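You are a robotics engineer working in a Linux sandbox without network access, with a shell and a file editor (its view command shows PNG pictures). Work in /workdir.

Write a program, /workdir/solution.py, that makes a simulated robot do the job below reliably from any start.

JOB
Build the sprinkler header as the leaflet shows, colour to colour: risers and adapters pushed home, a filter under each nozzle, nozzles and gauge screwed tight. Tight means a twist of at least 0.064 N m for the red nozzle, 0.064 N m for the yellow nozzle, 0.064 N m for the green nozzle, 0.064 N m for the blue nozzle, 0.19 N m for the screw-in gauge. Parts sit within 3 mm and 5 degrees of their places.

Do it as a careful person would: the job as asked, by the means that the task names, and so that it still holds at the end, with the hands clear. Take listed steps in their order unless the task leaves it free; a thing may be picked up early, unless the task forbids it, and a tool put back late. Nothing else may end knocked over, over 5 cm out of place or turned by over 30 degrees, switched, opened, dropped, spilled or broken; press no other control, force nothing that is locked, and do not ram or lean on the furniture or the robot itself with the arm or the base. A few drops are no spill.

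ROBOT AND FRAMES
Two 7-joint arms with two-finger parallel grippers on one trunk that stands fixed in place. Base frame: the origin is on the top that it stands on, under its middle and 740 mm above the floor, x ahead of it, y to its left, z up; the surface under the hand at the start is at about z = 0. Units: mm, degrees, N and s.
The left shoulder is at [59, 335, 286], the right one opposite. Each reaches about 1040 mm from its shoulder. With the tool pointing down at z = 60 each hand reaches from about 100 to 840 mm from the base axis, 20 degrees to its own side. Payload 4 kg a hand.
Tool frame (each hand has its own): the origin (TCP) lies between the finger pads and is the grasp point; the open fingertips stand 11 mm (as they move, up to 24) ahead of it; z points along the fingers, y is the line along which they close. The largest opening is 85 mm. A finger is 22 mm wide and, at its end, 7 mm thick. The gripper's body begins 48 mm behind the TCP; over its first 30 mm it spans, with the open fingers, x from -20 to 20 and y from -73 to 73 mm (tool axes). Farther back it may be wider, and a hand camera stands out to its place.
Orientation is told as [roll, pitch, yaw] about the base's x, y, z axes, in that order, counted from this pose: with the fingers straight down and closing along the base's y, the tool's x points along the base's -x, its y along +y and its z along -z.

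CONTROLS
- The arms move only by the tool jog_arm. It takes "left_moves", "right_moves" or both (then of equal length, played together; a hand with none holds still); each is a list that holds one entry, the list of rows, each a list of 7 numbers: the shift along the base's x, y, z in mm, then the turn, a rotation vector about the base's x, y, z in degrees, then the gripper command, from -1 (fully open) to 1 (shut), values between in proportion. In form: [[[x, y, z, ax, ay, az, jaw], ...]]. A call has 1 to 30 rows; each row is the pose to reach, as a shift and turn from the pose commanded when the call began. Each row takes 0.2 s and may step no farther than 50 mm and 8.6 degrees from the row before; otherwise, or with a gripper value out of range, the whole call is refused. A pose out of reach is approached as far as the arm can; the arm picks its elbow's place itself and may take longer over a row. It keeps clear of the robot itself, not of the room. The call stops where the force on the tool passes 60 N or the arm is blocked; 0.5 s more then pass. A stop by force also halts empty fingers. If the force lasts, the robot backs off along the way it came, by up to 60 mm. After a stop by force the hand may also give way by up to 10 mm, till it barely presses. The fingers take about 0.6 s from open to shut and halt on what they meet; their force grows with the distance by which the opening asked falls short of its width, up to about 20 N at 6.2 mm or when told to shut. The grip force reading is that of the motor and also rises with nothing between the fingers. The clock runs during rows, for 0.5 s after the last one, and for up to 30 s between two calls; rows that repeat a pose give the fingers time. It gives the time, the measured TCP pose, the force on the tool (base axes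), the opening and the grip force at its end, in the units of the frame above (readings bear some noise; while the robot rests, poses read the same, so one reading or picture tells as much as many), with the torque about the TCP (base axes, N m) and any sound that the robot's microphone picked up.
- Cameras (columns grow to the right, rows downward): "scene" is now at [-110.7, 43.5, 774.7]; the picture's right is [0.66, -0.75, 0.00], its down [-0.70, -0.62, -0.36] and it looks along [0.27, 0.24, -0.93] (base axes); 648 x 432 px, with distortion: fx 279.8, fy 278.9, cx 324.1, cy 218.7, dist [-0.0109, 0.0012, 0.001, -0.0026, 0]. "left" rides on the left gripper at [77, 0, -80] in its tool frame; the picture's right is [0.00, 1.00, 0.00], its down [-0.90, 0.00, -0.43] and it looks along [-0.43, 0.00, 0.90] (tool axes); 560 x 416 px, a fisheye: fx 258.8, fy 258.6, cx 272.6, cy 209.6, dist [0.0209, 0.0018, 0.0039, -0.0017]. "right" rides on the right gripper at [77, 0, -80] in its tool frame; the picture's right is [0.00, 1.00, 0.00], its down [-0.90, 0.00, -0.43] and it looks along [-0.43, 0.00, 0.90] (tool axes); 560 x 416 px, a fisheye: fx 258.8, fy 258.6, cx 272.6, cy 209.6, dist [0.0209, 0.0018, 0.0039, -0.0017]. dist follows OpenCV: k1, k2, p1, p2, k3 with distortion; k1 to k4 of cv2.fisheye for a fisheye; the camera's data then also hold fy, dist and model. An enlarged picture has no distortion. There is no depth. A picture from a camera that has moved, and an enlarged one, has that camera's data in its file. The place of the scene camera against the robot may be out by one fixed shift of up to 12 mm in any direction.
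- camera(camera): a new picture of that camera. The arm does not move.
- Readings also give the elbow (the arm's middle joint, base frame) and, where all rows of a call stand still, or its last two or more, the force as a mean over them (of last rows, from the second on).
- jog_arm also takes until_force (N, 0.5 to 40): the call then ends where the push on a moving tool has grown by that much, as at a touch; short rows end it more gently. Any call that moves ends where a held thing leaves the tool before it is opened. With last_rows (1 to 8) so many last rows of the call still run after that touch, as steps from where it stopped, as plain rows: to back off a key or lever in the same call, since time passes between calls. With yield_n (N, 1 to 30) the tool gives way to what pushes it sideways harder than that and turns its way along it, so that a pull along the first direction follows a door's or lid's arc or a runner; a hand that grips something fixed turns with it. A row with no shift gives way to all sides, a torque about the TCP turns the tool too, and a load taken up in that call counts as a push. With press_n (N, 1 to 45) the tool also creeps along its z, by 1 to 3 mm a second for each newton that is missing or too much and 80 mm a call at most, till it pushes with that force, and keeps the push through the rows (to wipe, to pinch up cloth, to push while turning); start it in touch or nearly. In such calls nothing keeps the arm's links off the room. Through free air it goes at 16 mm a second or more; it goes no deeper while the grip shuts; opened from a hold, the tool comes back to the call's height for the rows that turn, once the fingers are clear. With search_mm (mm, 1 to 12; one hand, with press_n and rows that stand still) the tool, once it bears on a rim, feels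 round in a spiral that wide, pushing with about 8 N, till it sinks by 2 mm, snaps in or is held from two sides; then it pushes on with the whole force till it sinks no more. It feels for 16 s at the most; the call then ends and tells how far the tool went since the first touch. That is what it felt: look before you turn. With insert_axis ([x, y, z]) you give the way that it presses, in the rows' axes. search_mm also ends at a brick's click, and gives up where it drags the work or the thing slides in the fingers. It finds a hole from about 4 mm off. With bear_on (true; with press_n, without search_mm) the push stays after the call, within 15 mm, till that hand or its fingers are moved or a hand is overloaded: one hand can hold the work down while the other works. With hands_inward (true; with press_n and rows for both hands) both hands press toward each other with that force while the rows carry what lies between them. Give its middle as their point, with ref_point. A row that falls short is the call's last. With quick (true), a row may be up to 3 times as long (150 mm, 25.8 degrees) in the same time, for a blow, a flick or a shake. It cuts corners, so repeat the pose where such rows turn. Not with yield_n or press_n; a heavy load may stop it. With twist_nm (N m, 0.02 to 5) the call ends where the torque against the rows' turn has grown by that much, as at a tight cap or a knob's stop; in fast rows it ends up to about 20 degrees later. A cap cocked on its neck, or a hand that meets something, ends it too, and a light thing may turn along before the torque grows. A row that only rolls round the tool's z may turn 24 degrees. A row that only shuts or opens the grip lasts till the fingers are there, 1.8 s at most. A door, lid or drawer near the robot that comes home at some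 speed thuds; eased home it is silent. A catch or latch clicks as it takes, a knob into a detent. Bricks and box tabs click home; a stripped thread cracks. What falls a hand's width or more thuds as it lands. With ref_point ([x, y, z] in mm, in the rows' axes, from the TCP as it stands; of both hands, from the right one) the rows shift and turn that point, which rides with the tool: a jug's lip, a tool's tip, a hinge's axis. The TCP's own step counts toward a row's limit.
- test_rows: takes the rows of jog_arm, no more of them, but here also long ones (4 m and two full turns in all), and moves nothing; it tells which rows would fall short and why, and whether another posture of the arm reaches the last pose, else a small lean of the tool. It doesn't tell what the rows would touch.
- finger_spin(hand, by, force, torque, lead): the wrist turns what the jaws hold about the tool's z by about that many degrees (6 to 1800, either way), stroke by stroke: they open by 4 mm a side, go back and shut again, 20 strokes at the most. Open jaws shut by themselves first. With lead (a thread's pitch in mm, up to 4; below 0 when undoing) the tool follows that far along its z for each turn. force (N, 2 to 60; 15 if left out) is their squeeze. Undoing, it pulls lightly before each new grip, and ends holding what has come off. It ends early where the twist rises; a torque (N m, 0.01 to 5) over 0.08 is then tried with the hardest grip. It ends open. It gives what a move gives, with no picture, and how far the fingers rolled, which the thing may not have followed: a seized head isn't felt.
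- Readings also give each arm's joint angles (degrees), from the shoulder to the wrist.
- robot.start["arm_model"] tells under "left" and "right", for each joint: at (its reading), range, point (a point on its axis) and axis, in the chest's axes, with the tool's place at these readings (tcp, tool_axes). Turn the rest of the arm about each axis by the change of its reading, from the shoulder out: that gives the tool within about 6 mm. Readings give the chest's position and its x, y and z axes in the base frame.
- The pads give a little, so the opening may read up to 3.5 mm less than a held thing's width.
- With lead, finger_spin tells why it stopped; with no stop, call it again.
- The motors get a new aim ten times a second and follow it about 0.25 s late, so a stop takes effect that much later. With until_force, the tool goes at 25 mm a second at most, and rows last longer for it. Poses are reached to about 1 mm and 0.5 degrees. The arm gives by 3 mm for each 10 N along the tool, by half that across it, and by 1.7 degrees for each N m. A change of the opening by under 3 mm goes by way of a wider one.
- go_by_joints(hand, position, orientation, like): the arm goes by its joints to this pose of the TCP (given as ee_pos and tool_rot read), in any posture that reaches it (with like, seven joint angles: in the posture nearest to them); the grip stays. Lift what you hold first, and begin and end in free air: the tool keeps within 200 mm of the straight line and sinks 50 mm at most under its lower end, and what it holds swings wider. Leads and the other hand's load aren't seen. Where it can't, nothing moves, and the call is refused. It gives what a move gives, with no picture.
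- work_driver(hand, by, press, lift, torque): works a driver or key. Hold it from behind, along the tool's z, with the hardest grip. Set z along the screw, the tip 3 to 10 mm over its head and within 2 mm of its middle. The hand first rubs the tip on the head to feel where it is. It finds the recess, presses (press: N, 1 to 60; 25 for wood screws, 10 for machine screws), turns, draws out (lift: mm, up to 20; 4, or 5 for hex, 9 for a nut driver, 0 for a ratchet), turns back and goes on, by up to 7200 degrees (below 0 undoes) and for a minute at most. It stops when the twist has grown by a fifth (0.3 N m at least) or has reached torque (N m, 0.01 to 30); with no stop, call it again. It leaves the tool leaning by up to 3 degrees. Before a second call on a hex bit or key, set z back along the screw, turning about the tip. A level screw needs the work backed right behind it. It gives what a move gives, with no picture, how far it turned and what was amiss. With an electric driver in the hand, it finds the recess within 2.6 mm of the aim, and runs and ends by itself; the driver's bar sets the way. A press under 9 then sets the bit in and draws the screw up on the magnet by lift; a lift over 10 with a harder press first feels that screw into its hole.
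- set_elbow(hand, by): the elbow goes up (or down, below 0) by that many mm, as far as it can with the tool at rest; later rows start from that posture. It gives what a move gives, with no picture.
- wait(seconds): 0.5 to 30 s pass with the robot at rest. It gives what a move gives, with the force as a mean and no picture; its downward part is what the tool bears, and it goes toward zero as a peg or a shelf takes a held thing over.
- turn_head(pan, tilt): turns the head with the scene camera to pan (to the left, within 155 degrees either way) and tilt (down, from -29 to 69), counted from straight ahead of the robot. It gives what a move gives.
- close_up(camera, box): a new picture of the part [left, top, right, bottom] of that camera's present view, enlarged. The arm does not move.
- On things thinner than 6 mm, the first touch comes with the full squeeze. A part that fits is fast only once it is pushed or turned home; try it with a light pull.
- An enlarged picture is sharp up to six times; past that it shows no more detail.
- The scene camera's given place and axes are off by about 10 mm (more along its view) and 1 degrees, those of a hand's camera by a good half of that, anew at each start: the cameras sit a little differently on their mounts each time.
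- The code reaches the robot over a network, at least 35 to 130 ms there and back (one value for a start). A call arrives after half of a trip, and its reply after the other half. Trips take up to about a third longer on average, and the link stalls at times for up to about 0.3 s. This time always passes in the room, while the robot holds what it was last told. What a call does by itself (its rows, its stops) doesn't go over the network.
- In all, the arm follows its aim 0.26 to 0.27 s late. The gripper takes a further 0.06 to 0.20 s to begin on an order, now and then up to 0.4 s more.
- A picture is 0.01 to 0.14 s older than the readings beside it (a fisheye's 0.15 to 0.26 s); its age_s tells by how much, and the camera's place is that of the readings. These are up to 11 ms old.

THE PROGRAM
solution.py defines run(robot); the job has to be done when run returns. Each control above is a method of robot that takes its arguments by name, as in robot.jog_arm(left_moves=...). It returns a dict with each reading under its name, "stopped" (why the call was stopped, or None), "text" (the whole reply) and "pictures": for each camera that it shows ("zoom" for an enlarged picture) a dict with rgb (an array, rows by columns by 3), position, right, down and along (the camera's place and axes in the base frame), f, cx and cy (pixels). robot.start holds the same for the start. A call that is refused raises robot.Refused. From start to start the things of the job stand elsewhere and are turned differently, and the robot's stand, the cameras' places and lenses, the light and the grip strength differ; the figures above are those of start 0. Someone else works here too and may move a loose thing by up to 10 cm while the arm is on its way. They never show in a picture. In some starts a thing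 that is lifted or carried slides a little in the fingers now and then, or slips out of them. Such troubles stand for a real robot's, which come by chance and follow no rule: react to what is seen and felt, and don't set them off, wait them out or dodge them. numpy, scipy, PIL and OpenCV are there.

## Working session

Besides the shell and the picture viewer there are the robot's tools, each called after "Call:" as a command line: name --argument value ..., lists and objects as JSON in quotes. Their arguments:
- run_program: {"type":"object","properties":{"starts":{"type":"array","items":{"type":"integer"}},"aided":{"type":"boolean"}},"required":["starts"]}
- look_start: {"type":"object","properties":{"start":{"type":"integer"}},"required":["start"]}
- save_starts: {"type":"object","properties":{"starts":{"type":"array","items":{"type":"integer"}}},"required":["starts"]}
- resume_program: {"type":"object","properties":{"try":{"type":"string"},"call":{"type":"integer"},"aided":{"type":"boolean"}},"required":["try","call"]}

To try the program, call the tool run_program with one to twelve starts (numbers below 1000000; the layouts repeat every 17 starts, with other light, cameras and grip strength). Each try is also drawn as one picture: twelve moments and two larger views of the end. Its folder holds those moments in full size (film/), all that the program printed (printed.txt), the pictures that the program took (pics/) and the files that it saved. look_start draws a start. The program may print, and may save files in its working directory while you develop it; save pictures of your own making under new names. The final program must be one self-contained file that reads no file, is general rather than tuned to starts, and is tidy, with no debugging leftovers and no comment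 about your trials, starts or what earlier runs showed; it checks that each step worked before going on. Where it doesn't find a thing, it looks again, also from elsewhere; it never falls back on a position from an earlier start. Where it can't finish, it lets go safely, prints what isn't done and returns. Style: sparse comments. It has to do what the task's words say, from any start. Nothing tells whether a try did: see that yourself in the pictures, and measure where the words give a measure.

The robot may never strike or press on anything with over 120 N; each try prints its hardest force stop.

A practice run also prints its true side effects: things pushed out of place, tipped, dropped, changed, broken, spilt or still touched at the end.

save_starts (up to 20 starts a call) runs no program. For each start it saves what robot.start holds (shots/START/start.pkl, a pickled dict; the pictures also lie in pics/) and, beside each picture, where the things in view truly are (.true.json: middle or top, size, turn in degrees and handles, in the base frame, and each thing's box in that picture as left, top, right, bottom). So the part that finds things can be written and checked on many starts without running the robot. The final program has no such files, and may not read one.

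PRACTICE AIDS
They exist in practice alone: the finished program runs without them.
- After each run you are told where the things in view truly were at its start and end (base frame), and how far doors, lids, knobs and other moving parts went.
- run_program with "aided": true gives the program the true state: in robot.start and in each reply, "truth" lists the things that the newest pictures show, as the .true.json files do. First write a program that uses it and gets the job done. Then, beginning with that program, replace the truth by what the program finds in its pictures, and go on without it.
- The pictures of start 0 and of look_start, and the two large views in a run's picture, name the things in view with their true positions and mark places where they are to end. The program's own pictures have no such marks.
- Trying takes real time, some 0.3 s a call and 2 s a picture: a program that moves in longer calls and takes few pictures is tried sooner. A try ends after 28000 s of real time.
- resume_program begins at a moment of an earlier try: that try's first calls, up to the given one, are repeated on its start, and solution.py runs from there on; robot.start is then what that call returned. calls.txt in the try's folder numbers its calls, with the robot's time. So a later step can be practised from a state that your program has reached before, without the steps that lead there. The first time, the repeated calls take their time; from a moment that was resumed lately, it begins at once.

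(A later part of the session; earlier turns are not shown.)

```bash
cd /workdir; cat dev/src/00_head.py dev/src/10_camera.py dev/src/20_vision.py
```

```text
"""Builds the sprinkler header: gauge, risers, adapters, filters, nozzles.

Lengths are in mm, angles in degrees, forces in N, all in the base frame unless named otherwise.
"""
import itertools
from contextlib import suppress
from dataclasses import dataclass, field, replace
from functools import cached_property, lru_cache

import cv2
import numpy as np
from scipy.optimize import least_squares
from scipy.spatial.transform import Rotation

UP = np.array([0.0, 0.0, 1.0])


class Trouble(Exception):
    """A step did not go as planned."""


class NoWay(Trouble):
    """An arm has no way to a pose."""


def unit(v):
    return v / (np.linalg.norm(v, axis=-1, keepdims=True) + 1e-12)


def heading(degrees):
    return np.array([np.cos(np.radians(degrees)), np.sin(np.radians(degrees)), 0.0])


def at_height(point, z):
    return np.array([point[0], point[1], z], float)


def turn(rotvec):
    return Rotation.from_rotvec(rotvec, degrees=True).as_matrix()


def angle_between(a, b):
    return np.degrees(np.arccos(np.clip(np.dot(unit(a), unit(b)), -1, 1)))


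def bearing_of(v):
    return np.degrees(np.arctan2(v[1], v[0]))


def columns(rows):
    return [np.array(column) for column in zip(*rows)]


def capsule_gaps(points, a, b, radius):
    """Distances from each point to the surface of each capsule."""
    d = b - a
    along, length = points @ d.T - (a * d).sum(1), (d * d).sum(1) + 1e-9
    t = np.clip(along / length, 0, 1)
    squares = (points * points).sum(1)[:, None] - 2 * points @ a.T + (a * a).sum(1) - t * (2 * along - t * length)
    return np.sqrt(np.maximum(squares, 0)) - radius


# ---------------------------------------------------------------- cameras

BENCH_COLOUR = np.float32([128, 160, 132])
# hue, its spread, range of saturation, range of value
PAINTS = {
    'red': (0, 14, (0.42, 2), (0.2, 9)),
    'yellow': (50, 11, (0.5, 2), (0.3, 9)),
    'green': (132, 28, (0.42, 2), (0.2, 9)),
    'blue': (215, 20, (0.42, 2), (0.25, 9)),
    'black': (0, 200, (-1, 0.5), (-1, 0.4)),
    'white': (0, 200, (-1, 0.13), (0.5, 9)),
    'grey': (0, 200, (-1, 0.17), (0.25, 9)),
    'brass': (38, 14, (0.4, 2), (0.25, 9)),
    'wood': (37, 14, (0.26, 0.62), (0.2, 9)),
    'bench': (125, 35, (0.12, 0.4), (0.35, 9)),
}


class View:
    """A picture with its camera's geometry; an enlarged one names the `whole` view that it is part of."""

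    def __init__(self, picture, fix=np.zeros(6), whole=None):
        self.rgb = np.asarray(picture['rgb'])
        self.size = np.array(self.rgb.shape[1::-1])
        self.focal = np.array([picture['f'], picture.get('fy', picture['f'])])
        self.centre = np.array([picture['cx'], picture['cy']]) - 0.5
        self.fisheye = picture.get('model') == 'fisheye'
        self.dist = np.array(picture.get('dist', np.zeros(5)), float)
        self.given_axes = Rotation.from_matrix(
            np.array([picture[k] for k in ('right', 'down', 'along')]).T).as_matrix()
        self.whole = whole or self
        self.mount = whole.mount if whole else (np.array(picture['position']), self.given_axes)
        self.edge_maps = {}
        self.correct(fix)

    def correct(self, fix):
        """Allows for the camera's mounting error: a shift and a turn in its own axes."""
        position, axes = self.mount
        self.fix = fix
        self.eye = position + axes @ fix[:3]
        self.axes = turn(axes @ fix[3:]) @ self.given_axes

    def project(self, points):
        q, k = (np.asarray(points, float) - self.eye) @ self.axes, self.dist
        if self.fisheye:
            r = np.hypot(q[..., 0], q[..., 1]) + 1e-9
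            t = np.arctan2(r, q[..., 2])
            m = q[..., :2] * (t * np.polyval([*k[3::-1], 1], t * t) / r)[..., None]
        else:
            x, y = np.moveaxis(np.clip(q[..., :2] / np.maximum(q[..., 2:], 1e-3), -3, 3), -1, 0)
            r2 = x * x + y * y
            g = 1 + r2 * (k[0] + r2 * k[1])
            m = np.stack([x * g + 2 * k[2] * x * y + k[3] * (r2 + 2 * x * x),
                          y * g + 2 * k[3] * x * y + k[2] * (r2 + 2 * y * y)], -1)
        return m * self.focal + self.centre

    def ray(self, pixels):
        m = (np.asarray(pixels, float) - self.centre) / self.focal
        if self.fisheye:
            t = r = np.linalg.norm(m, axis=-1, keepdims=True) + 1e-9
            for _ in range(8):
                t = r / np.polyval([*self.dist[3::-1], 1], t * t)
            q = np.concatenate([m * np.sin(t) / r, np.cos(t)], -1)
        else:
            m = cv2.undistortPoints(m.reshape(-1, 1, 2), np.eye(3), self.dist).reshape(m.shape)
            q = unit(np.concatenate([m, np.ones_like(m[..., :1])], -1))
        return q @ self.axes.T

    def on_plane(self, pixels, z):
        d = self.ray(pixels)
        return self.eye + d * ((z - self.eye[2]) / np.minimum(d[..., 2:], -1e-3))

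    def pixels_per_mm(self, point):
        return self.focal[0] / np.linalg.norm(point - self.eye)

    def shows(self, points, margin=4):
        uv = self.project(points)
        inside = ((uv > margin) & (uv < self.size - margin)).all(-1)
        return inside & (unit(points - self.eye) @ self.axes[:, 2] > 0.47)

    def edges(self, point, grain):
        """Edge direction as a doubled angle, and the slope of brightness; both level off towards one."""
        blur = float(np.clip(round(2 * grain * self.pixels_per_mm(point)) / 2, 0.9, 10 * grain))
        if blur not in self.edge_maps:
            image = cv2.GaussianBlur(np.sqrt(self.rgb.astype(np.float32) + 8), (0, 0), blur)
            gx, gy = (cv2.Scharr(image, -1, *order, scale=blur / 29) for order in ((1, 0), (0, 1)))
            xx, yy, xy = (gx * gx).sum(2), (gy * gy).sum(2), (gx * gy).sum(2)
            size = np.sqrt(xx + yy) + 1e-6
            slope = np.dstack([gx.mean(2), gy.mean(2)])
            self.edge_maps[blur] = (np.dstack([xx - yy, 2 * xy]) / (size * (size + 0.25))[..., None],
                                    slope / (np.linalg.norm(slope, axis=2, keepdims=True) + 0.25))
        return self.edge_maps[blur]

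    @cached_property
    def paints(self):
        """For each paint, how well each pixel agrees with it; the bench serves to balance the colours."""
        image = self.rgb.astype(np.float32)
        pixels = image[::4, ::4].reshape(-1, 3)
        red, green, blue = pixels.T
        bench = pixels[(green > 1.07 * red) & (green > 1.02 * blue) & (green < 1.9 * red) & (green > 60) & (green < 235)]
        if len(bench) > 200:
            image *= BENCH_COLOUR / np.median(bench, 0)
        hue, saturation, value = cv2.split(cv2.cvtColor(image / 255, cv2.COLOR_RGB2HSV))

        def within(x, low, high, soft):
            return np.clip(np.minimum(x - low, high - x) / soft + 0.5, 0, 1)

        return {name: within((hue - h + 180) % 360, 180 - spread, 180 + spread, 8)
                * within(saturation, *s, 0.08) * within(value, *v, 0.1)
                for name, (h, spread, s, v) in PAINTS.items()}


def lookup(image, pixels):
    """The image's values at an array of pixels; zero outside it."""
    flat = pixels.astype(np.float32).reshape(-1, pixels.shape[-2], 2)
    return cv2.remap(image, flat, None, cv2.INTER_LINEAR).reshape(pixels.shape[:-1] + image.shape[2:])


# ---------------------------------------------------------------- finding things

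def circle_points(z, radius, sense=1):
    a = sense * np.linspace(0, 2 * np.pi, int(radius * 3) + 14, endpoint=False)
    step = sense * 2 * np.pi * radius / len(a)
    return np.c_[radius * np.cos(a), radius * np.sin(a), z + 0 * a], step * np.c_[-np.sin(a), np.cos(a), 0 * a]


@dataclass(frozen=True)
class Shape:
    """Stacked cylinders (from, to, radius, paint), circles (height, radius, 1 if lighter inside else -1),
    and the paint and level of the ground round it."""
    bands: tuple
    circles: tuple = ()
    ground: tuple = ()

    @property
    def length(self):
        return self.bands[-1][1]

    @property
    def radius(self):
        return max(band[2] for band in self.bands)

    @property
    def rims(self):
        return {(z, radius) for low, high, radius, _ in self.bands for z in (low, high)}

    def above(self, height):
        bands = tuple((max(low, height), high, *rest) for low, high, *rest in self.bands if high > height)
        return replace(self, bands=bands)

    def surroundings(self, foot, axis):
        ends = np.array([at_height(foot + z * axis, self.ground[1]) for z in (0, self.length)])
        middles = np.linspace(*ends, int(np.linalg.norm(ends[1] - ends[0]) / 15) + 1)
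        points = (middles[:, None] + circle_points(0, self.radius + 5)[0][::2]).reshape(-1, 3)
        return points[capsule_gaps(points, ends[:1], ends[1:], self.radius + 4.5)[:, 0] > 0]

    def hidden(self, points, eye):
        """Whether the shape itself hides points from the eye, all in its own frame."""
        d = eye - points
        d[:, 2] += 1e-6
        nearest = -(points[:, :2] * d[:, :2]).sum(1) / ((d[:, :2] ** 2).sum(1) + 1e-9)
        hidden = np.zeros(len(points), bool)
        for low, high, radius, _ in self.bands:
            enter, leave = np.sort((np.array([[low + 0.1], [high - 0.1]]) - points[:, 2]) / d[:, 2], 0)
            t = np.clip(nearest, np.maximum(enter, 0), leave)
            hidden |= (leave > 0) & (np.linalg.norm(points[:, :2] + t[:, None] * d[:, :2], axis=1) < radius - 0.1)
        return hidden

    def contours(self, eye):
        """Visible points on the outline and short steps along it."""
        points, steps = map(list, zip(*(circle_points(*rim) for rim in self.rims)))
        for (low, high, radius, _), side in itertools.product(self.bands, (-1, 1)):
            if np.hypot(*eye[:2]) > radius:
                a = np.arctan2(eye[1], eye[0]) + side * np.arccos(radius / np.hypot(*eye[:2]))
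                z = np.arange(low + 1, high, 2)
                points.append(np.c_[radius * np.cos(a) + 0 * z, radius * np.sin(a) + 0 * z, z])
                steps.append(np.tile(2 * UP, (len(z), 1)))
        points, steps = np.vstack(points), np.vstack(steps)
        seen = ~self.hidden(points, eye)
        return points[seen], steps[seen]

    def patches(self, eye):
        """For each paint, visible points on the surface and the area that each shows to the eye."""
        found = {}
        for low, high, radius, paint in self.bands:
            a, f = (x.ravel() for x in np.meshgrid(np.radians(np.arange(0, 360, 24)), (0.2, 0.5, 0.8)))
            out = np.c_[np.cos(a), np.sin(a), 0 * a]
            disc = out * radius * np.sqrt(f)[:, None]
            points = np.vstack([out * radius + np.outer(low + f * (high - low), UP), disc + low * UP, disc + high * UP])
            normals = np.vstack([out * 2 * (high - low), 0 * out - radius * UP, 0 * out + radius * UP])
            area = (normals * unit(eye - points)).sum(1) * np.pi * radius / len(a)
            seen = (area > 0) & ~self.hidden(points, eye)
            if paint and seen.any():
                found.setdefault(paint, []).append(np.c_[points[seen], area[seen]])
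        return {paint: np.vstack(rows) for paint, rows in found.items()}


@dataclass
class Match:
    foot: np.ndarray
    axis: np.ndarray
    edge: float
    paint: float
    ring: float

    @property
    def score(self):
        return self.paint * (self.edge + max(self.ring, self.edge))


def frame_along(axis):
    side = unit(np.cross(axis, [0.0, 1.0, 0.0] if abs(axis[1]) < 0.8 else [1.0, 0.0, 0.0]))
    return np.array([side, np.cross(axis, side), axis]).T


def compare(view, shape, foot, axis, shifts, grain):
    """How well outline, paints and circles agree with the picture, for each shift of their image in pixels."""
    frame = frame_along(axis)
    eye = (view.eye - foot) @ frame
    scores = np.outer([0.0, 1.0, 0.0], np.ones(len(shifts)))
    directions, slopes = view.edges(foot, grain)

    def trace(points, steps):
        pixels = view.project(foot + points @ frame.T)
        du, dv = (view.project(foot + (points + 0.01 * steps) @ frame.T) - pixels).T
        return pixels + shifts[:, None], du, dv, np.hypot(du, dv) + 1e-9

    pixels, du, dv, length = trace(*shape.contours(eye))
    weights = np.c_[dv * dv - du * du, -2 * du * dv] / length[:, None] / length.sum()
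    scores[0] = np.einsum('knc,nc->k', lookup(directions, pixels), weights)
    patches = shape.patches(eye)
    if shape.ground:
        points = (shape.surroundings(foot, axis) - foot) @ frame
        points = points[~shape.hidden(points, eye)]
        if len(points):
            patches[shape.ground[0]] = np.c_[points, np.full(len(points), 8.0)]
    total = sum(np.sqrt(rows[:, 3].sum()) for rows in patches.values())
    for name, rows in patches.items():
        pixels = view.project(foot + rows[:, :3] @ frame.T) + shifts[:, None]
        area = rows[:, 3].sum()
        scores[1] *= (0.03 + lookup(view.paints[name], pixels) @ rows[:, 3] / area) ** (np.sqrt(area) / total)
    for circle in shape.circles if eye[2] > shape.length else ():
        pixels, du, dv, length = trace(*circle_points(*circle))
        weights = np.c_[dv, -du] / length.sum() / len(shape.circles)
        scores[2] += np.einsum('knc,nc->k', lookup(slopes, pixels), weights)
    return scores


def square_grid(reach, step):
    line = np.arange(-np.ceil(reach / step), np.ceil(reach / step) + 1) * step
    return np.stack(np.meshgrid(line, line), -1).reshape(-1, 2)


def match(view, shape, foot, reach, axis=UP, normal=UP, pinched=None, rough=False):
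    """The shape's best place within reach of a guess, in the plane through the guess with this normal.

    Between the fingers it can hardly move in the direction in which it is `pinched`.
    """
    scale = view.pixels_per_mm(foot)
    coarse = max(1.0, reach * scale / (8 if rough else 40), scale / 4)
    stages = ((reach * scale, coarse, (0.5, 1, 1)), (2.5 * coarse, coarse / 2.5, (0.5, 0.3, 1)),
              (coarse / 2.5, 0.2, (0.3, 0, 1)))
    for span, step, weights in stages[:1] if rough else stages:
        shifts = square_grid(span, step)
        top = foot + axis * (shape.length if axis[2] > 0.7 else shape.length / 2)
        rays = view.ray(view.project(top) + shifts)
        moves = view.eye + rays * ((top - view.eye) @ normal / (rays @ normal))[:, None] - top
        if pinched is not None:
            near = np.abs(moves @ pinched) < 0.7
            shifts, moves = shifts[near], moves[near]
        scores = compare(view, shape, foot, axis, shifts, 0.8 if rough else 0.25)
        best = np.argmax(weights @ scores)
        foot = foot + moves[best]
    return Match(foot, axis, *scores[:, best])


def ranked(matches):
    return sorted(matches, key=lambda found: -found.score)


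def triangulate(views, shape, foot, axis, reach, rough=False):
    """The place near a guess on which the matches in several views agree."""
    found = [match(view, shape, foot, reach, axis, unit(view.eye - foot), rough=rough) for view in views]
    rays = [unit(each.foot - view.eye) for each, view in zip(found, views)]
    across = [np.eye(3) - np.outer(ray, ray) for ray in rays]
    foot = np.linalg.solve(sum(across), sum(plane @ view.eye for plane, view in zip(across, views)))
    miss = max(np.linalg.norm(plane @ (foot - view.eye)) for plane, view in zip(across, views))
    edge, paint, ring = np.mean([(each.edge, each.paint, each.ring) for each in found], 0)
    return Match(foot, axis, edge, paint / (1 + (miss / 3) ** 2), ring)


OUTLET_TOP, PITCH = 65.0, 70.0
SOCKET = Shape(((OUTLET_TOP - 0.3, OUTLET_TOP, 14.1, None),),
               ((OUTLET_TOP, 14.1, 1), (OUTLET_TOP, 12.0, -1), (OUTLET_TOP - 1.2, 10.7, -1)))
PORT = Shape(((OUTLET_TOP - 6.5, OUTLET_TOP, 11.4, 'brass'),), ((OUTLET_TOP, 11.4, 1), (OUTLET_TOP, 8.2, -1)))
# paint, weight, height, places along and across the manifold; it is measured from its middle towards the brass end
MANIFOLD_MARKS = (
    ('white', 1.0, 42, [(s, t) for s in range(-190, 181, 12) if abs(abs(s) - 105) > 14 for t in (-9, 9)]),
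    ('black', 0.6, 45, [(s, t) for s in (-105, 105) for t in (-8, 0, 8)]),
    ('brass', 0.6, 40, [(s, t) for s in (195, 203, 211) for t in (-5, 5)]),
    ('bench', 1.0, 28, [(s, t) for s in range(-190, 200, 20) for t in (-30, 30)] + [(-215, 0)]))


def find_manifold(view, around, reach, bearings):
    """(score, middle, bearing of the brass end) where the manifold's paints fit best."""
    cell, border = 4.0, 60
    nx, ny = (int(r / cell) for r in reach)
    x, y = np.meshgrid(*(around[i] + cell * np.arange(-n - border, n + border) for i, n in enumerate((nx, ny))),
                       indexing='ij')
    maps = [lookup(view.paints[paint], view.project(np.dstack([x, y, z + 0 * x])))
            for paint, _, z, _ in MANIFOLD_MARKS]
    found = []
    for bearing in bearings:
        score = 0
        for layer, (_, weight, _, places) in zip(maps, MANIFOLD_MARKS):
            offsets = np.array(places) @ np.array([heading(bearing), heading(bearing + 90)])[:, :2]
            for i, j in np.rint(offsets / cell).astype(int) + border:
                score = score + layer[i:i + 2 * nx, j:j + 2 * ny] * (weight / len(places))
        i, j = np.add(np.unravel_index(score.argmax(), score.shape), border)
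        found.append((score.max(), np.array([x[i, j], y[i, j], 0.0]), bearing))
    return max(found, key=lambda item: item[0])


def outlets(middle, bearing):
    """Where the gauge's port and the four sockets stand on the bench, from the brass end on."""
    return middle + np.outer(np.arange(2, -3, -1) * PITCH, heading(bearing))


def calibrate(close_ups, middle, bearing):
    """A camera's mounting error and the manifold's middle and bearing, from (view, outlet, guess); None if unsure."""
    spread = np.array([3, 3, 7, 0.4, 0.4, 0.4, 50, 50, 10])
    x = start = np.r_[np.zeros(6), middle[:2], bearing]
    views, numbers, guesses = map(list, zip(*close_ups))

    def places(x):
        for view in views:
            view.correct(x[:6])
        return outlets(at_height(x[6:8], 0), x[8])[numbers]

    def errors(x):
        misses = [view.on_plane(pixel, OUTLET_TOP) - place for view, pixel, place in zip(views, pixels, places(x))]
        return np.r_[np.array(misses)[:, :2].ravel(), 0.4 * (x - start) / spread]

    places(x)
    for reach in (14, 4, 1):
        found = [match(view, SOCKET, guess, reach) for view, guess in zip(views, guesses)]
        pixels = [view.project(socket.foot + OUTLET_TOP * UP) for view, socket in zip(views, found)]
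        x = least_squares(errors, x, loss='soft_l1', f_scale=0.5).x
        guesses = places(x)
    agree = [socket.ring > 0.4 and np.linalg.norm(socket.foot - guess) < 1 for socket, guess in zip(found, guesses)]
    if sum(agree) >= max(10, 0.6 * len(agree)):
        return x[:6], at_height(x[6:8], 0), x[8]
```

```bash
cd /workdir; cat dev/src/25_parts.py
```

```text
# ---------------------------------------------------------------- the parts

ORDER = ('red', 'yellow', 'green', 'blue')
RISER_LENGTH = dict(zip(ORDER, (65.0, 83.0, 101.0, 119.0)))
RACK_TOP = 30.0
LEAD = 1.5
YAWS, TILTS = np.arange(0, 360, 5), np.arange(-75, 76, 15)
DIRECTIONS = np.array([at_height(np.sqrt(1 - z * z) * heading(137.5 * i), z) for i, z in enumerate(np.linspace(-1, 1, 130))])


@dataclass(frozen=True)
class Kind:
    width: float  # between the fingers
    reach: float  # of the fingertips below its top
    overlap: float  # of its foot with what it is fitted to
    sure: float  # the least score of a true sighting
    push: float  # with which it is pressed home
    tilts: tuple  # at which it can rest
    racked: float = 0.0  # height of its foot in a rack
    thread: float = 0.0  # how much of the overlap is screwed
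    torque: float = 0.0
    snaps: bool = False


KINDS = {
    'gauge': Kind(42.8, 18.5, 9.5, 0.8, 5, (0, 54, 90, 180), racked=22.0, thread=8.5, torque=0.28),
    'riser': Kind(27.4, 27.5, 17.5, 0.45, 28, (0, 87.5), racked=10.0, snaps=True),
    'adapter': Kind(27.2, 28.5, 15.0, 0.7, 28, (0, 90, 180), snaps=True),
    'filter': Kind(13.7, 7.5, 21.0, 0.55, 5, (0, 85.5, 180), racked=12.0),
    'nozzle': Kind(24.4, 17.5, 18.0, 0.75, 22, (0, 90, 180), thread=4.8, torque=0.085),
}


def shape_of(name, colour):
    n = RISER_LENGTH.get(colour, 0)
    return {
        'gauge': Shape(((0, 11.5, 6.6, 'brass'), (11.5, 20.9, 7.7, 'brass'), (20.9, 35.6, 21.5, 'black'),
                        (35.6, 40, 21.6, 'grey')), ((40, 19.6, 1), (40.3, 1.6, -1))),
        'riser': Shape(((1.4, n - 28.1, 10.7, 'grey'), (n - 28.1, n - 15.7, 13.5, colour), (n - 15.7, n - 1, 7.9, None),
                        (n - 1, n, 6.8, None)), ((n, 4.9, -1),)),
        'adapter': Shape(((0, 21.2, 13.3, colour), (21.2, 38.6, 13.3, 'black'), (38.6, 47.4, 8.4, 'black'),
                          (47.4, 48, 7.7, 'black')), ((47, 5.5, -1),)),
        'filter': Shape(((1.2, 21.5, 5.0, None), (21.5, 29.3, 6.6, 'grey'), (29.3, 30, 5.9, 'grey'))),
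        'nozzle': Shape(((0, 19.9, 12.05, colour), (19.9, 23.4, 9, colour), (23.4, 24.1, 8.3, colour),
                         (24.1, 25.3, 1.9, None)), ((25.3, 1.9, 1),)),
    }[name]


def blobs(view, paint, z, least, most):
    """The middles of patches of a paint, taken to lie at height z, whose area in square mm is in range."""
    _, _, stats, pixels = cv2.connectedComponentsWithStats((view.paints[paint] > 0.5).astype(np.uint8))
    points = view.on_plane(pixels, z)
    areas = stats[:, cv2.CC_STAT_AREA] * (np.linalg.norm(points - view.eye, axis=1) / view.focal[0]) ** 2
    return points[1:][((areas > least) & (areas < most) & view.shows(points))[1:]]


@dataclass(eq=False)
class Part:
    name: str
    colour: str = None
    foot: np.ndarray = None
    axis: np.ndarray = field(default_factory=UP.copy)
    seen_from: float = np.inf  # how far off the camera was that gave its place
    lost: bool = True
    home: bool = False
    tight: bool = False
    turned: float = 0.0

    def __post_init__(self):
        self.kind, self.shape = KINDS[self.name], shape_of(self.name, self.colour)
        self.paints = {'gauge': ('black', 'grey'), 'filter': ('grey',)}.get(self.name, (self.colour,))
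        # how far from the foot its first paint is
        self.mark = next((low + high) / 2 for low, high, _, paint in self.shape.bands if paint == self.paints[0])

    def __str__(self):
        return f'{self.colour} {self.name}' if self.colour else self.name

    @property
    def top(self):
        return self.foot + self.shape.length * self.axis

    @property
    def middle(self):
        return (self.foot + self.top) / 2

    def mark_of(self, pose):
        return pose.foot + self.mark * pose.axis

    @property
    def tilt(self):
        return round(angle_between(self.axis, UP))

    @property
    def crown(self):
        return self.shape.above(self.shape.length - self.kind.reach - 1)

    def clearance(self, axis):
        """How high the foot is over a surface on which the part rests."""
        return max(0, *(radius * np.hypot(*axis[:2]) - z * axis[2] for z, radius in self.shape.rims))

    def laid(self, spot, bearing):
        """Its foot and axis when it lies on a spot of the bench."""
        axis = turn(bearing * UP) @ turn([0, min(self.kind.tilts, key=lambda tilt: abs(tilt - 90)), 0]) @ UP
        return at_height(spot - axis * self.shape.length / 2, self.clearance(axis)), axis

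    def ground(self, foot, axis):
        return RACK_TOP if foot[2] - self.clearance(axis) > 5 else 0.0

    def looks(self, foot, axis=UP):
        ground = self.ground(foot, axis)
        if axis[2] > 0.99 or abs(foot[2] - self.clearance(axis) - ground) < 1:
            shape = self.shape.above(ground - foot[2]) if axis[2] > 0.99 else self.shape
            return replace(shape, ground=('wood' if ground else 'bench', ground))
        return self.shape

    def blocks(self):
        slant = np.hypot(*self.axis[:2])
        ends = [(*(self.foot + np.outer(band[:2], self.axis)), band[2]) for band in self.shape.bands]
        return [(a, b, radius, max(a[2], b[2]) + radius * slant) for a, b, radius in ends]

    def spot(self, view, wanted):
        """All that may be this part as it is laid out, at places that are `wanted`."""
        z = self.kind.racked
        if self.colour:
            seeds = blobs(view, self.colour, z + self.mark, 25, 2500)
        else:
            area = np.pi * self.shape.radius ** 2
            seeds = blobs(view, 'white', z + self.shape.length, 0.3 * area, 3 * area)
        return [match(view, self.looks(z * UP), at_height(seed, z), 14) for seed in seeds if wanted(seed)]

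    def refine(self, view, foot, axis, reach):
        """The best match near a guess; a lying part is also swung round."""
        shape = self.looks(foot, axis)
        best = match(view, shape, foot, reach, axis)
        for angles in ((-12, -6, 6, 12), (-3, 3), (-1.5, 1.5)) if abs(axis[2]) < 0.99 else ():
            pivot = foot + self.mark * axis
            best = ranked([best] + [match(view, shape, pivot - self.mark * swung, reach, swung)
                                    for swung in turn(np.outer(angles, UP)) @ axis])[0]
            foot, axis, reach = best.foot, best.axis, 3
        return best

    def guesses(self, view, point, over_rack):
        """For each way in which the part may come to rest, a rough match with its mark in line with the point."""
        pixel, found = view.project(point), []
        for tilt, ground in itertools.product(self.kind.tilts, (0, RACK_TOP)):
            axes = turn(np.outer(range(0, 360 if tilt % 180 else 1, 15), UP)) @ turn([0, tilt, 0]) @ UP
            heights = [ground + self.clearance(axes[0])] + [self.kind.racked] * bool(ground and self.kind.racked and not tilt)
            for z in heights:
                mark = view.on_plane(pixel, z + self.mark * axes[0, 2])
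                if not ground or over_rack(mark) < 10:
                    feet = mark - self.mark * axes
                    found += ranked(match(view, self.looks(foot, axis), foot, 14, axis, rough=True)
                                    for foot, axis in zip(feet, axes))[:2]
        return ranked(found)

    def identify(self, view, point, over_rack):
        guesses = self.guesses(view, point, over_rack)
        return ranked(self.refine(view, guess.foot, guess.axis, 6) for guess in guesses[:3])[0]

    def propped(self, views, point):
        """The best match in any pose, as where the part leans on something; its mark is in line with the point."""
        marks = [views[0].on_plane(views[0].project(point), z) for z in range(8, 100, 4)]
        paints = [lookup(view.paints[self.paints[0]], view.project(mark + 6 * DIRECTIONS[None])).mean()
                  for mark in marks for view in views[1:]]
        mark = marks[np.argmax(np.convolve(paints, [1, 2, 3, 2, 1], 'same'))]
        best = ranked(triangulate(views, self.shape, mark - self.mark * axis, axis, 14, rough=True)
                      for axis in DIRECTIONS)[0]
        for step in (10, 6, 3, 1.5):
            mark, frame = self.mark_of(best), frame_along(best.axis)
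            axes = turn(square_grid(step, step) @ frame.T[:2]) @ best.axis
            best = ranked(triangulate(views, self.shape, mark - self.mark * axis, axis, step + 1, rough=step > 3)
                          for axis in axes)[0]
        return best

    def suspects(self, view, wanted, over_rack):
        """Places at which the view may show this part, in whatever way it rests; the likeliest first."""
        area = self.shape.radius ** 2
        seeds = [seed for paint in self.paints
                 for seed in blobs(view, paint, self.shape.radius, 0.3 * area, 14 * area) if wanted(seed)]
        seeds.sort(key=lambda seed: angle_between(seed - view.eye, view.axes[:, 2]))
        found = ranked(self.guesses(view, seed, over_rack)[0] for seed in seeds[:10])
        return [self.mark_of(each) for each in found if self.colour or each.score > 0.25]


FINGERTIP, HALF_PAD, SPARE_OPENING = 23.5, 11.0, 14.0
PAD = np.array([[x, 0.0, z] for x in range(-10, 11) for z in range(4, 23)])


@dataclass
class Hold:
    """A part's foot and axis in the tool frame; the pads have it `along` that axis, where it has this width."""
    part: Part
    foot: np.ndarray
    axis: np.ndarray
    along: float
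    width: float

    @classmethod
    def by_top(cls, part, lean, offset=0.0):
        across, _, axis = tool_axes(0, lean)
        along = part.shape.length - part.kind.reach + np.abs(axis) @ [HALF_PAD, 0, 7]
        return cls(part, (FINGERTIP - 7) * UP - along * axis + offset * across, axis,
                   min(along, part.shape.length - 4), part.kind.width)

    @classmethod
    def off_ground(cls, part, axis, along, width, tilt, side=0.5):
        """As deep between the fingers as the ground allows when the part lies and the tool has this tilt.

        The `side` of the pads goes from 0 to 1.
        """
        lying = part.laid(0 * UP, 0)[1] if part.tilt == 180 else part.axis
        heights = (PAD - FINGERTIP * UP) @ tool_axes(0, tilt)[2] + HALF_PAD * abs(np.sin(np.radians(tilt)))
        wanted = part.clearance(lying) + along * lying[2] - 3.0
        misses = np.abs(heights - wanted)
        points = PAD[misses < misses.min() + 0.5]
        return cls(part, points[round(side * (len(points) - 1))] - along * axis, axis, along, width)

    @property
    def lean(self):
        return np.degrees(np.arctan2(self.axis[0], -self.axis[2]))

    @property
    def endwise(self):
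        return abs(self.axis[1]) > 0.7

    @property
    def pinch(self):
        return self.foot + self.along * self.axis

    @property
    def centred(self):
        return abs(self.lean) < 2.5 and abs(self.pinch[0]) < 1.2

    @property
    def sound(self):
        """Whether the pads have enough of the part, and no more of the hand meets it."""
        along, radius = np.array([(z, band[2]) for band in self.part.shape.bands for z in np.arange(*band[:2])]).T
        x, _, z = (self.foot + np.outer(along, self.axis)).T
        between = (np.abs(x) < HALF_PAD) & (z < FINGERTIP - 1) & (2 * radius > self.width - 1.5)
        fouling = (np.abs(x) < 26) & (z < FINGERTIP + 8) & (2 * radius > self.width + 1.5)
        return self.endwise or between.sum() >= 5 and not fouling.any() and z.min() > -34

    def serves(self, axis):
        """Whether the part can be given this axis with the fingers pointing no higher than level."""
        return axis[2] < 0.99 or not self.endwise and abs(self.lean) < 92

    def fits(self, gap):
        return abs(gap - self.width) < 3.5

    def slid(self, drop, lean):
        """The hold after the part has slid along the fingers and swivelled between them."""
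        spin = turn([0, -lean, 0])
        return replace(self, foot=self.pinch + spin @ (self.foot - self.pinch) + drop * UP, axis=spin @ self.axis)

    def poses(self, foot, axis):
        """The tool's positions and axes that have the part on this foot with this axis; the fingers close level."""
        tilt, bearing = angle_between(axis, UP), bearing_of(axis)
        if self.endwise:
            axes = tool_axes(bearing - 90 * np.sign(self.axis[1]), TILTS)
        elif abs(axis[2]) > 0.99:
            axes = tool_axes(YAWS, self.lean + tilt)
        else:
            axes = tool_axes(bearing + np.array([0, 180]), self.lean + np.array([tilt, -tilt]))
        return foot + self.along * axis - axes @ self.pinch, axes

    def outline(self):
        points = np.vstack([circle_points(*rim)[0][::5] for rim in self.part.shape.rims])
        return self.foot + points @ frame_along(self.axis).T

    def seen(self, view, position, axes, shape, reach):
        """How well the picture shows the part near where it is held, and the hold that it shows."""
        found = match(view, shape, position + axes @ self.foot, reach, axes @ self.axis, axes[:, 2], axes[:, 1])
        return found, replace(self, foot=(found.foot - position) @ axes)

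    def follow(self, view, position, axes):
        """Like `seen`, but the part may have slid and swivelled."""
        def trial(hold, reach):
            found, hold = hold.seen(view, position, axes, self.part.shape, reach)
            across, _, drop = np.abs(hold.pinch - self.pinch)
            moved = 0.03 * across + 0.015 * drop + 0.004 * abs(hold.lean - self.lean)
            return found.edge + 0.3 * found.ring - moved, found, hold

        best = trial(self, 3)
        for drops, leans, reach in (((0, 3, 6, 10), range(-24, 25, 6), 3), ((-2, 0, 2), (-4, -2, 0, 2, 4), 2),
                                    ((-1, 0, 1), (-1, 0, 1), 1), ((-0.5, 0, 0.5), (-0.4, 0, 0.4), 0.5)):
            best = max([best] + [trial(best[2].slid(*change), reach) for change in itertools.product(drops, leans)],
                       key=lambda item: item[0])
        return best[1:]


def top_holds(part):
    for lean, offset in itertools.product((0, 4, -4, 10, -10, 20, -20, 30, -30, 45, -45, 60, -60), (0, 6, -6)):
        yield 15 * bool(lean) + tilt_cost(lean) + 3 * abs(offset), Hold.by_top(part, lean, offset)


def fallen_holds(part):
    shape = part.shape
    places = [(along, 2 * radius) for low, high, radius, _ in shape.bands if high - low > 7
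              for along in np.linspace(low + 3.5, high - 1.7, min(int((high - low) / 6) + 1, 4))]
    for tilt, way in itertools.product(TILTS, (1, -1)):
        axis = tool_axes(0, tilt - way * angle_between(part.axis, UP))[2]
        for along, width in places:
            cost = tilt_cost(tilt) + 40 * abs(along / shape.length - 0.65) + 2 * (2 * shape.radius - width)
            yield cost, Hold.off_ground(part, axis, along, width, tilt - np.copysign(90, tilt) * (part.tilt == 180))
        for side in (0.5, 0, 1) if shape.length < 70 and abs(part.axis[2]) < 0.1 else ():
            hold = Hold.off_ground(part, way * heading(90), shape.length / 2, shape.length, tilt, side)
            yield tilt_cost(tilt) + 30 + 50 * abs(side - 0.5), hold


def tilt_cost(tilt):
    return 0.6 * np.abs(tilt) + 0.006 * tilt ** 2


def grasps(part):
    """(cost, hold, spare opening of the fingers) of the ways to take a part, the cheapest first."""
    holds = [(cost, hold) for cost, hold in (fallen_holds if part.tilt else top_holds)(part) if hold.sound]
    return sorted(((cost + extra, hold, spare) for cost, hold in holds
                   for extra, spare in ((0, SPARE_OPENING), (35, SPARE_OPENING / 2))), key=lambda grasp: grasp[0])
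```

```bash
cd /workdir; cat dev/src/30_arm.py dev/src/40_plan.py
```

```text
# ---------------------------------------------------------------- arms

FLIP = np.diag([-1.0, 1.0, -1.0])
UPPER_ARM, FOREARM, WRIST_TO_TCP, LINK_RADIUS = 420.8, 314.3, 309.5, 48.0
FULL_GAP = 85.0


def tool_axes(yaw, tilt=0.0):
    """Fingers down and closing level; a tilt over zero leans the wrist away from the camera's side."""
    angles = np.stack(np.broadcast_arrays(yaw, tilt), -1)
    return Rotation.from_euler('ZY', angles, degrees=True).as_matrix() @ FLIP


def fingertip(axes):
    """The lowest point of the shut fingers, in the tool frame."""
    return np.array([HALF_PAD * np.sign(-axes[2, 0]) * (abs(axes[2, 0]) > 0.1), 0, FINGERTIP])


def box_points(*ranges):
    grid = np.array(list(itertools.product(
        *(np.linspace(a, b, int(abs(b - a) / 14) + 2) for a, b in ranges))))
    sides = ((grid == grid.min(0)) | (grid == grid.max(0))).sum(1)
    return grid[(sides >= 2) | (grid[:, 2] == grid[:, 2].max())]


@lru_cache(maxsize=64)
def hand_points(gap):
    """Points on the outline of the gripper, its camera and the wrist, in the tool frame."""
    half = gap / 2
    knuckle = 64 + 9 * gap / FULL_GAP
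    finger = [box_points((-11, 11), (half, half + 8), (FINGERTIP, 16)),
              box_points((-11, 11), (half, half + 14), (15, -20))]
    finger += [box_points((-18, 18), (half, np.interp(z, (20, 60), (half + 16, knuckle))), (-z, -z - 1))
               for z in (22, 34, 46)]
    finger = np.vstack(finger)
    wrist = [at_height(r * heading(a), -z) for z, r in [(80, 38), (100, 38), *((z, 47) for z in range(120, 320, 25))]
             for a in range(0, 360, 20)]
    return np.vstack([finger, finger * [1, -1, 1], wrist,
                      box_points((-20, 20), (-knuckle, knuckle), (-56, -90)),
                      box_points((-20, 20), (-40, 40), (-47, -48)),
                      box_points((30, 97), (-22, 22), (-76, -115)),
                      box_points((30, 78), (-46, 46), (-122, -174)),
                      box_points((-30, -53), (-25, 25), (-78, -122))])


class Arm:
    def __init__(self, rig, side):
        self.rig, self.side = rig, side
        self.mirror = np.array([1.0, 1.0 if side == 'left' else -1.0, 1.0])
        self.model = {k: np.array(v) for k, v in rig.robot.start['arm_model'][side].items()}
        self.chest = np.array(rig.state['chest position'])
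        self.shoulder = at_height(self.model['point'][0], 0) + self.chest
        self.aim = self.position, self.axes
        self.opening = FULL_GAP
        self.load = None
        self.fix = np.zeros(6)
        self.rest = None
        self.parked = False
        self.goal, self.shunned, self.barred = None, [], []
        self.lens = rig.robot.camera(camera=side)['pictures'][side]
        self.camera_at = (self.lens['position'] - self.position) @ self.axes
        self.camera_axes = self.axes.T @ View(self.lens).axes

    def reading(self, name):
        return np.array(self.rig.state[f'{self.side}_{name}'], float)

    @property
    def position(self):
        return self.reading('ee_pos')

    @property
    def axes(self):
        return Rotation.from_euler('xyz', self.reading('tool_rot'), degrees=True).as_matrix() @ FLIP

    @property
    def joints(self):
        return self.reading('joint angles')

    @property
    def gap(self):
        return float(self.reading('finger_gap'))

    @property
    def foot(self):
        return self.position + self.axes @ self.load.foot

    @property
    def holding(self):
        return self.load is not None and self.load.fits(self.gap)

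    def solve(self, position, axes):
        """Elbow-up joint angles for one pose or many, and by how much they stay within their working range."""
        tool = (axes * self.mirror * self.mirror[:, None]).reshape(-1, 3, 3)
        w = (position - self.shoulder) * self.mirror - WRIST_TO_TCP * tool[:, :, 2]
        span = np.linalg.norm(w, axis=1)
        bend = np.arccos(np.clip((span ** 2 - UPPER_ARM ** 2 - FOREARM ** 2) / (2 * UPPER_ARM * FOREARM), -1, 1))
        swing = np.arctan2(w[:, 1], w[:, 0])
        lean = np.arccos(w[:, 2] / span) - np.arctan2(FOREARM * np.sin(bend), UPPER_ARM + FOREARM * np.cos(bend))
        forearm = Rotation.from_euler('ZY', np.c_[swing, lean + bend]).as_matrix()
        m = forearm.transpose(0, 2, 1) @ tool
        q = np.degrees(np.c_[-swing, lean, 0 * lean, bend, np.arctan2(m[:, 1, 2], m[:, 0, 2]),
                             np.arccos(np.clip(m[:, 2, 2], -1, 1)), np.arctan2(-m[:, 2, 1], m[:, 2, 0])])
        low, high = self.model['range'].T
        margin = np.minimum(q - low - [30, 3, 0, 14, 35, 127, 9], high - q - [30, 3, 0, 0, 35, 2, 9]).min(1)
        return (q, margin) if np.ndim(axes) == 3 else (q[0], margin[0])

    def ceiling(self, position, axes):
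        """How high the tool can go straight up from a pose."""
        levels = np.arange(position[2], max(position[2], 540) + 1, 5)
        q, _ = self.solve(at_height(position, 0) + np.outer(levels, UP), np.tile(axes, (len(levels), 1, 1)))
        low, high = self.model['range'].T
        beyond = (q[:, 3] < low[3] + 12) | (q[:, 3] > high[3]) | (q[:, 5] > high[5] - 1)
        return levels[np.argmax(np.r_[beyond[1:], True])]

    def forward(self, joints):
        """TCP, tool axes and the places of shoulder, elbow and wrist at these joint angles."""
        m = self.model
        spin, shift, places = np.eye(3), self.chest, []
        for point, step in zip(m['point'], turn(m['axis'] * (joints - m['at'])[:, None])):
            places.append(spin @ point + shift)
            spin, shift = spin @ step, shift + spin @ (point - step @ point)
        return spin @ m['tcp'] + shift, spin @ m['tool_axes'].T, places[1::2]

    def outline(self):
        points = hand_points(self.opening or self.gap)
        return points if self.load is None else np.vstack([points, self.load.outline()])

    def capsules(self, joints=None):
        tcp, axes, (shoulder, elbow, wrist) = self.forward(self.joints if joints is None else joints)
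        return [(at_height(self.shoulder, 0), self.shoulder, LINK_RADIUS), (shoulder, elbow, LINK_RADIUS + 4),
                (elbow, wrist, LINK_RADIUS), (wrist, tcp, LINK_RADIUS),
                (tcp - 130 * axes[:, 2], tcp - 70 * axes[:, 2], 100.0)]

    def jog(self, rows, **options):
        """Runs rows of shift and turn; gives why they ended early, if they did."""
        jaw = 1 - 2 * self.opening / FULL_GAP
        moves = [[[*map(float, row), float(jaw)] for row in rows]]
        reply = self.rig.call('jog_arm', **{f'{self.side}_moves': moves}, **options)
        stop = reply['stopped'] or ('out of reach' if 'out of reach' in reply['text'] else None)
        if stop or 'press_n' in options:
            self.aim = self.position, self.axes
        else:
            self.aim = self.aim[0] + rows[-1][:3], turn(rows[-1][3:]) @ self.aim[1]
        return stop

    def slide(self, position, axes=None, step=30.0, settle=2, **options):
        shift = position - self.aim[0]
        spin = np.zeros(3) if axes is None else Rotation.from_matrix(axes @ self.aim[1].T).as_rotvec(degrees=True)
        count = int(max(min(np.linalg.norm(shift) / step, 27), np.linalg.norm(spin) / 8)) + 1
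        parts = [*np.linspace(0, 1, count + 1)[1:], *[1] * settle]
        return self.jog([np.r_[shift, spin] * p for p in parts], **options)

    def move(self, position, axes=None, **options):
        stop = self.slide(position, axes, **options)
        if stop:
            raise Trouble(f'the {self.side} arm stopped on its way ({stop})')

    def trim(self, position, point=np.zeros(3)):
        """Makes up for the arm's own error, till a point of the tool frame is at the position."""
        for _ in range(3):
            miss = position - self.position - self.axes @ point
            if np.linalg.norm(miss * [1, 1, 0.6]) > 0.45:
                self.move(self.aim[0] + miss, settle=1)

    def press(self, depth, force):
        """Goes straight down till the push has grown by the force; gives whether it has."""
        return bool(self.slide(self.aim[0] - depth * UP, step=2, until_force=force))

    def spin(self, degrees, torque):
        """Gives why the turning ended early, if it did, and how far the fingers rolled."""
        reply = self.rig.call('finger_spin', hand=self.side, by=degrees, force=30, torque=torque,
                              lead=float(np.sign(degrees)) * (LEAD + 0.5))
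        self.aim, self.opening = (self.position, self.axes), self.gap
        return reply['stopped'], abs(reply.get('fingers rolled', 0.0))

    def grip(self, opening):
        self.opening = float(np.clip(opening, 0, FULL_GAP))
        self.jog([np.zeros(6)])

    def swing(self, position, axes):
        angles = Rotation.from_matrix(axes @ FLIP).as_euler('xyz', degrees=True)
        self.parked = False
        try:
            reply = self.rig.call('go_by_joints', hand=self.side, position=position.tolist(),
                                  orientation=angles.tolist(), like=self.solve(position, axes)[0].tolist())
        except self.rig.robot.Refused as refusal:
            raise NoWay(f'the {self.side} arm cannot go there ({refusal})')
        self.aim = self.position, self.axes
        if reply['stopped'] or np.linalg.norm(self.position - position) > 5:
            raise Trouble(f'the {self.side} arm did not arrive ({reply["stopped"]})')

    def view(self, picture):
        return View({**picture, 'position': self.position + self.axes @ self.camera_at}, self.fix)

    def picture(self):
        return self.view(self.rig.robot.camera(camera=self.side)['pictures'][self.side])

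    def close_up(self, point, radius):
        right, down, along = (self.axes @ self.camera_axes).T
        whole = self.view({**self.lens, 'right': right, 'down': down, 'along': along})
        return self.rig.close_up(self.side, whole, point, radius)

    def view_load(self):
        shape = self.load.part.shape
        return self.close_up(self.foot + self.axes @ self.load.axis * shape.length / 2, shape.length / 2 + 20)


class Rig:
    def __init__(self, robot):
        self.robot = robot
        self.state = robot.start
        self.arms = [Arm(self, side) for side in ('left', 'right')]
        self.pan = self.state['head pan, tilt'][0]
        self.posts = np.array([0 * UP] + [at_height(arm.shoulder, 0) for arm in self.arms])

    @property
    def mast(self):
        ahead = heading(self.pan)
        return [(0 * UP, 10 * UP, 50.0), (80 * UP, 80 * UP + 55 * ahead, 36.0), (80 * UP, 780 * UP - 60 * ahead, 45.0)]

    def hides(self, eye, point):
        """Whether the robot itself is in the line of sight."""
        links = self.mast + [capsule for arm in self.arms for capsule in arm.capsules()[:3]]
        hands = np.vstack([arm.position + points[points[:, 2] > -50] @ arm.axes.T
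                           for arm in self.arms for points in [hand_points(round(arm.gap))]])
        return min(capsule_gaps(np.linspace(eye, point, 60), *columns(links)).min(),
                   capsule_gaps(hands, eye[None], point[None], 6.0).min()) < 0

    def turn_head(self, pan):
        self.pan = float(pan)
        self.call('turn_head', pan=self.pan, tilt=60)

    def call(self, control, **arguments):
        self.state = getattr(self.robot, control)(**arguments)
        return self.state

    def heard(self, sound):
        return sound in str(self.state.get('heard'))

    def other(self, arm):
        return self.arms[arm is self.arms[0]]

    def scene(self):
        return View(self.robot.camera(camera='scene')['pictures']['scene'])

    def close_up(self, camera, whole, point, radius):
        """An enlarged picture of the ball round the point; `whole` is the camera's present view."""
        half = int(np.clip(whole.focal[0] * radius / np.linalg.norm(point - whole.eye), 47, 150))
        corner = np.clip(whole.project(point) - half, 0, whole.size - 2 * half).astype(int)
        zoom = self.robot.close_up(camera=camera, box=[*corner.tolist(), *(corner + 2 * half).tolist()])
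        return View(zoom['pictures']['zoom'], whole.fix, whole)


# ---------------------------------------------------------------- planning

class Blocks:
    """Things on the bench, each as (end, end, radius, top), within bounds that tell the room left at points."""

    def __init__(self, blocks, bounds):
        a, b, radius, self.tops = columns(blocks)
        self.outlines, self.bounds = (a[:, :2], b[:, :2], radius), bounds
        self.least = np.minimum(a, b)[:, :2] - radius[:, None]
        self.most = np.maximum(a, b)[:, :2] + radius[:, None]

    def gap(self, points, headroom=0.0, enough=25.0):
        """The least sideways room of the points, if it is less than enough."""
        room = min(enough, self.bounds(points))
        for tier in (self.tops < 55, self.tops >= 55):
            low = points[points[:, 2] < self.tops[tier].max(initial=0) + headroom]
            if len(low):
                near = tier & ((self.least < low[:, :2].max(0) + room) & (self.most > low[:, :2].min(0) - room)).all(1)
                if near.any():
                    gaps = capsule_gaps(low[:, :2], *(values[near] for values in self.outlines))
                    room = gaps[low[:, 2:] < self.tops[near] + headroom].min(initial=room)
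        return room

    def hide(self, eye, point, margin=0.0):
        line = np.linspace(point, eye, 70)
        return (capsule_gaps(line[:, :2], *self.outlines)[line[:, 2:] < self.tops + margin] < margin).any()


class Space:
    """What one arm must keep clear of: the blocks and the robot, whose other arm is at rest.

    Plans keep a `reserve`, so that they still hold when things turn out a little differently. One below zero lets
    the hand into the blocks, which are a little larger than the things.
    """

    def __init__(self, arm, blocks, reserve=2.0):
        other = arm.rig.other(arm)
        self.arm, self.blocks, self.reserve, self.leeway = arm, blocks, max(reserve, 0), max(-reserve, 0)
        self.robot = arm.rig.mast + other.capsules(other.rest)
        self.shoulder = (other.shoulder - 60 * UP, other.shoulder, 75.0)

    def bench_room(self, position, axes, points, headroom, floor):
        cloud = position + points @ axes.T
        return self.blocks.gap(cloud, headroom) if cloud[:, 2].min() > floor else -100.0

    def robot_room(self, joints, position, axes, points):
        """The room of hand and links to the robot itself, and of the links to all else."""
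        own = self.arm.capsules(joints)
        links = np.vstack([np.linspace(a, b, 12) for a, b, _ in own[1:3]])
        return min(capsule_gaps(position + points[::3] @ axes.T, *columns([*self.robot, self.shoulder, *own[:2]])).min(),
                   self.blocks.gap(links - LINK_RADIUS * UP, 10.0, 150.0) - 20,
                   capsule_gaps(links, *columns(self.robot)).min() - LINK_RADIUS)

    def strain(self, joints, since):
        """A cost for long ways, for awkward postures and for those that have led to trouble."""
        over = np.maximum(np.abs(joints[:, 3:] - [90, 0, 65, 0]) - [45, 70, 40, 120], 0)
        cost = 0.1 * np.abs(joints - since).max(1) + over @ [0.6, 0.3, 0.5, 0.1]
        for postures, near, extra in ((self.arm.shunned, 25, 40), (self.arm.barred, 25, 40), (self.arm.barred, 8, 1e4)):
            cost += sum(extra * (np.abs(joints - posture).max(1) < near) for posture in postures)
        return cost

    def best_pose(self, poses, points, extra=0.0, least=0.5, enough=12.0, floor=1.0, since=None, rise=0.0, limit=np.inf):
        """The cheapest (cost, position, axes, joints) of the poses, given as positions and axes; or None."""
        positions, axes = poses
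        joints, margin = self.arm.solve(positions, axes)
        raised, raised_margin = self.arm.solve(positions + rise * UP, axes)
        costs = extra + self.strain(joints, self.arm.joints if since is None else since)
        best = None
        for i in sorted(np.flatnonzero(np.minimum(margin, raised_margin) > self.reserve), key=lambda i: costs[i]):
            if costs[i] > min(limit, 1e4):
                break
            bench = self.bench_room(positions[i], axes[i], points, 2.0, floor + self.reserve / 2)
            cost = costs[i] + 4 * max(enough - bench, 0)
            if bench < least + self.reserve - self.leeway or cost > limit:
                continue
            robot = self.robot_room(joints[i], positions[i], axes[i], points)
            if rise and 0 < robot < 35 + rise:
                robot = min(robot, self.robot_room(raised[i], positions[i] + rise * UP, axes[i], points))
            cost += max(35 - robot, 0)
            if robot > 6 + 2 * self.reserve and cost < limit:
                limit, best = cost, (cost, positions[i], axes[i], joints[i])
        return best

    def clear(self, first, last, lift, points, escape, detour):
        """Whether a swing of the joints keeps clear; it begins by `lift` off the place that `first` gives.

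        To `escape` from a tight spot it is enough that the room does not shrink. With a `detour` the robot
        finds its own way round itself, on which the tool may sink.
        """
        rooms, least = [], 12
        for t in np.linspace(0, 1, int(np.abs(last - first).max() / 5) + 3):
            joints = first + t * (last - first)
            position, axes, _ = self.arm.forward(joints)
            position += (1 - t) * lift
            bench = self.bench_room(position, axes, points, 18.0 + 50 * detour, 62.0 + 50 * detour)
            if escape and t == 0:
                least = min(least, bench - 5)
            if bench < least:
                return False
            rooms.append(self.robot_room(joints, position, axes, points))
        return detour or min(rooms) > min(15, rooms[0] - 2, rooms[-1] - 2)

    def route(self, start, goal, points, detour=False):
        """The lowest two places, over the start and the goal, between which a swing of the joints is clear."""
        (a, a_axes, a_joints), (b, b_axes) = start, goal
        a_top, b_top = self.arm.ceiling(a, a_axes), self.arm.ceiling(b, b_axes)
        for level in np.arange(min(a[2], b[2]), max(a_top, b_top) + 20, 20):
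            ends = at_height(a, np.clip(level, a[2], a_top)), at_height(b, np.clip(level, b[2], b_top))
            (first, margin), (last, _) = self.arm.solve(ends[0], a_axes), self.arm.solve(ends[1], b_axes)
            lift = np.zeros(3)
            if level <= a[2] or margin < 0 or abs(a_joints[2]) > 30:
                first, lift = a_joints, ends[0] - a
            if self.clear(first, last, lift, points, ends[0][2] > 440, detour):
                return ends

    def ways(self, position, axes):
        """Routes to the pose, as lists of (ends, axes): straight on, or by way of a pose in front of the shoulder."""
        arm, points = self.arm, self.arm.outline()
        here, vias = (*arm.aim, arm.joints), []
        yield [(self.route(here, (position, axes), points), axes)]
        for bearing, out, roll in itertools.product(range(-50, 51, 25), (300, 430), range(-120, 121, 60)):
            via = at_height(arm.shoulder + out * heading(bearing), 400), tool_axes(180 + bearing + roll)
            vias.append((*via, arm.solve(*via)[0]))
        vias.sort(key=lambda via: np.linalg.norm(via[2] - here[2]) + np.linalg.norm(via[2] - arm.goal))
        for via in vias[::2]:
            first = self.route(here, via[:2], points)
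            yield [(first, via[1]), (first and self.route(via, (position, axes), points), axes)]
        yield [(self.route(here, (position, axes), points, detour=True), axes)]

    def travel(self, position, axes):
        """Up, over and down to the pose."""
        arm = self.arm
        arm.goal = arm.solve(position, axes)[0]
        legs = next((legs for legs in self.ways(position, axes) if all(ends for ends, _ in legs)), None)
        if not legs:
            raise NoWay(f'no clear way for the {arm.side} arm')
        for (first, last), leg_axes in legs:
            if abs(first[2] - arm.aim[0][2]) > 1:
                arm.move(first, settle=0)
            arm.swing(last, leg_axes)
        if last[2] > position[2] + 1:
            arm.move(position, axes)

    def viewpoint(self, point, distance, yaws=YAWS[::3], screen=None, unlike=None):
        """A pose from which the hand's camera looks steeply down on the point; or None.

        It looks past the blocks of the `screen`, and from another side than the view that it is to be `unlike`.
        """
        arm, poses = self.arm, []
        sight = arm.camera_axes @ unit(np.array([0, -0.1, 1]))
        for yaw, tilt, farther in itertools.product(yaws, (-20, -10, 0, 15, 30, 45, 60), (0, 40, 80)):
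            axes = tool_axes(yaw, tilt)
            eye = point - (distance + farther) * axes @ sight
            hidden = sum(screen.hide(eye, point, margin) for margin in (0, 4, 10)) if screen else 0
            alike = max(40 - angle_between(eye - point, unlike.eye - point), 0) if unlike else 0
            poses.append((0.4 * abs(tilt - 5) + 0.2 * farther + 40 * hidden + 5 * alike, eye - axes @ arm.camera_at, axes))
        extra, *poses = columns(poses)
        return self.best_pose(poses, arm.outline(), extra, least=18, enough=20)
```

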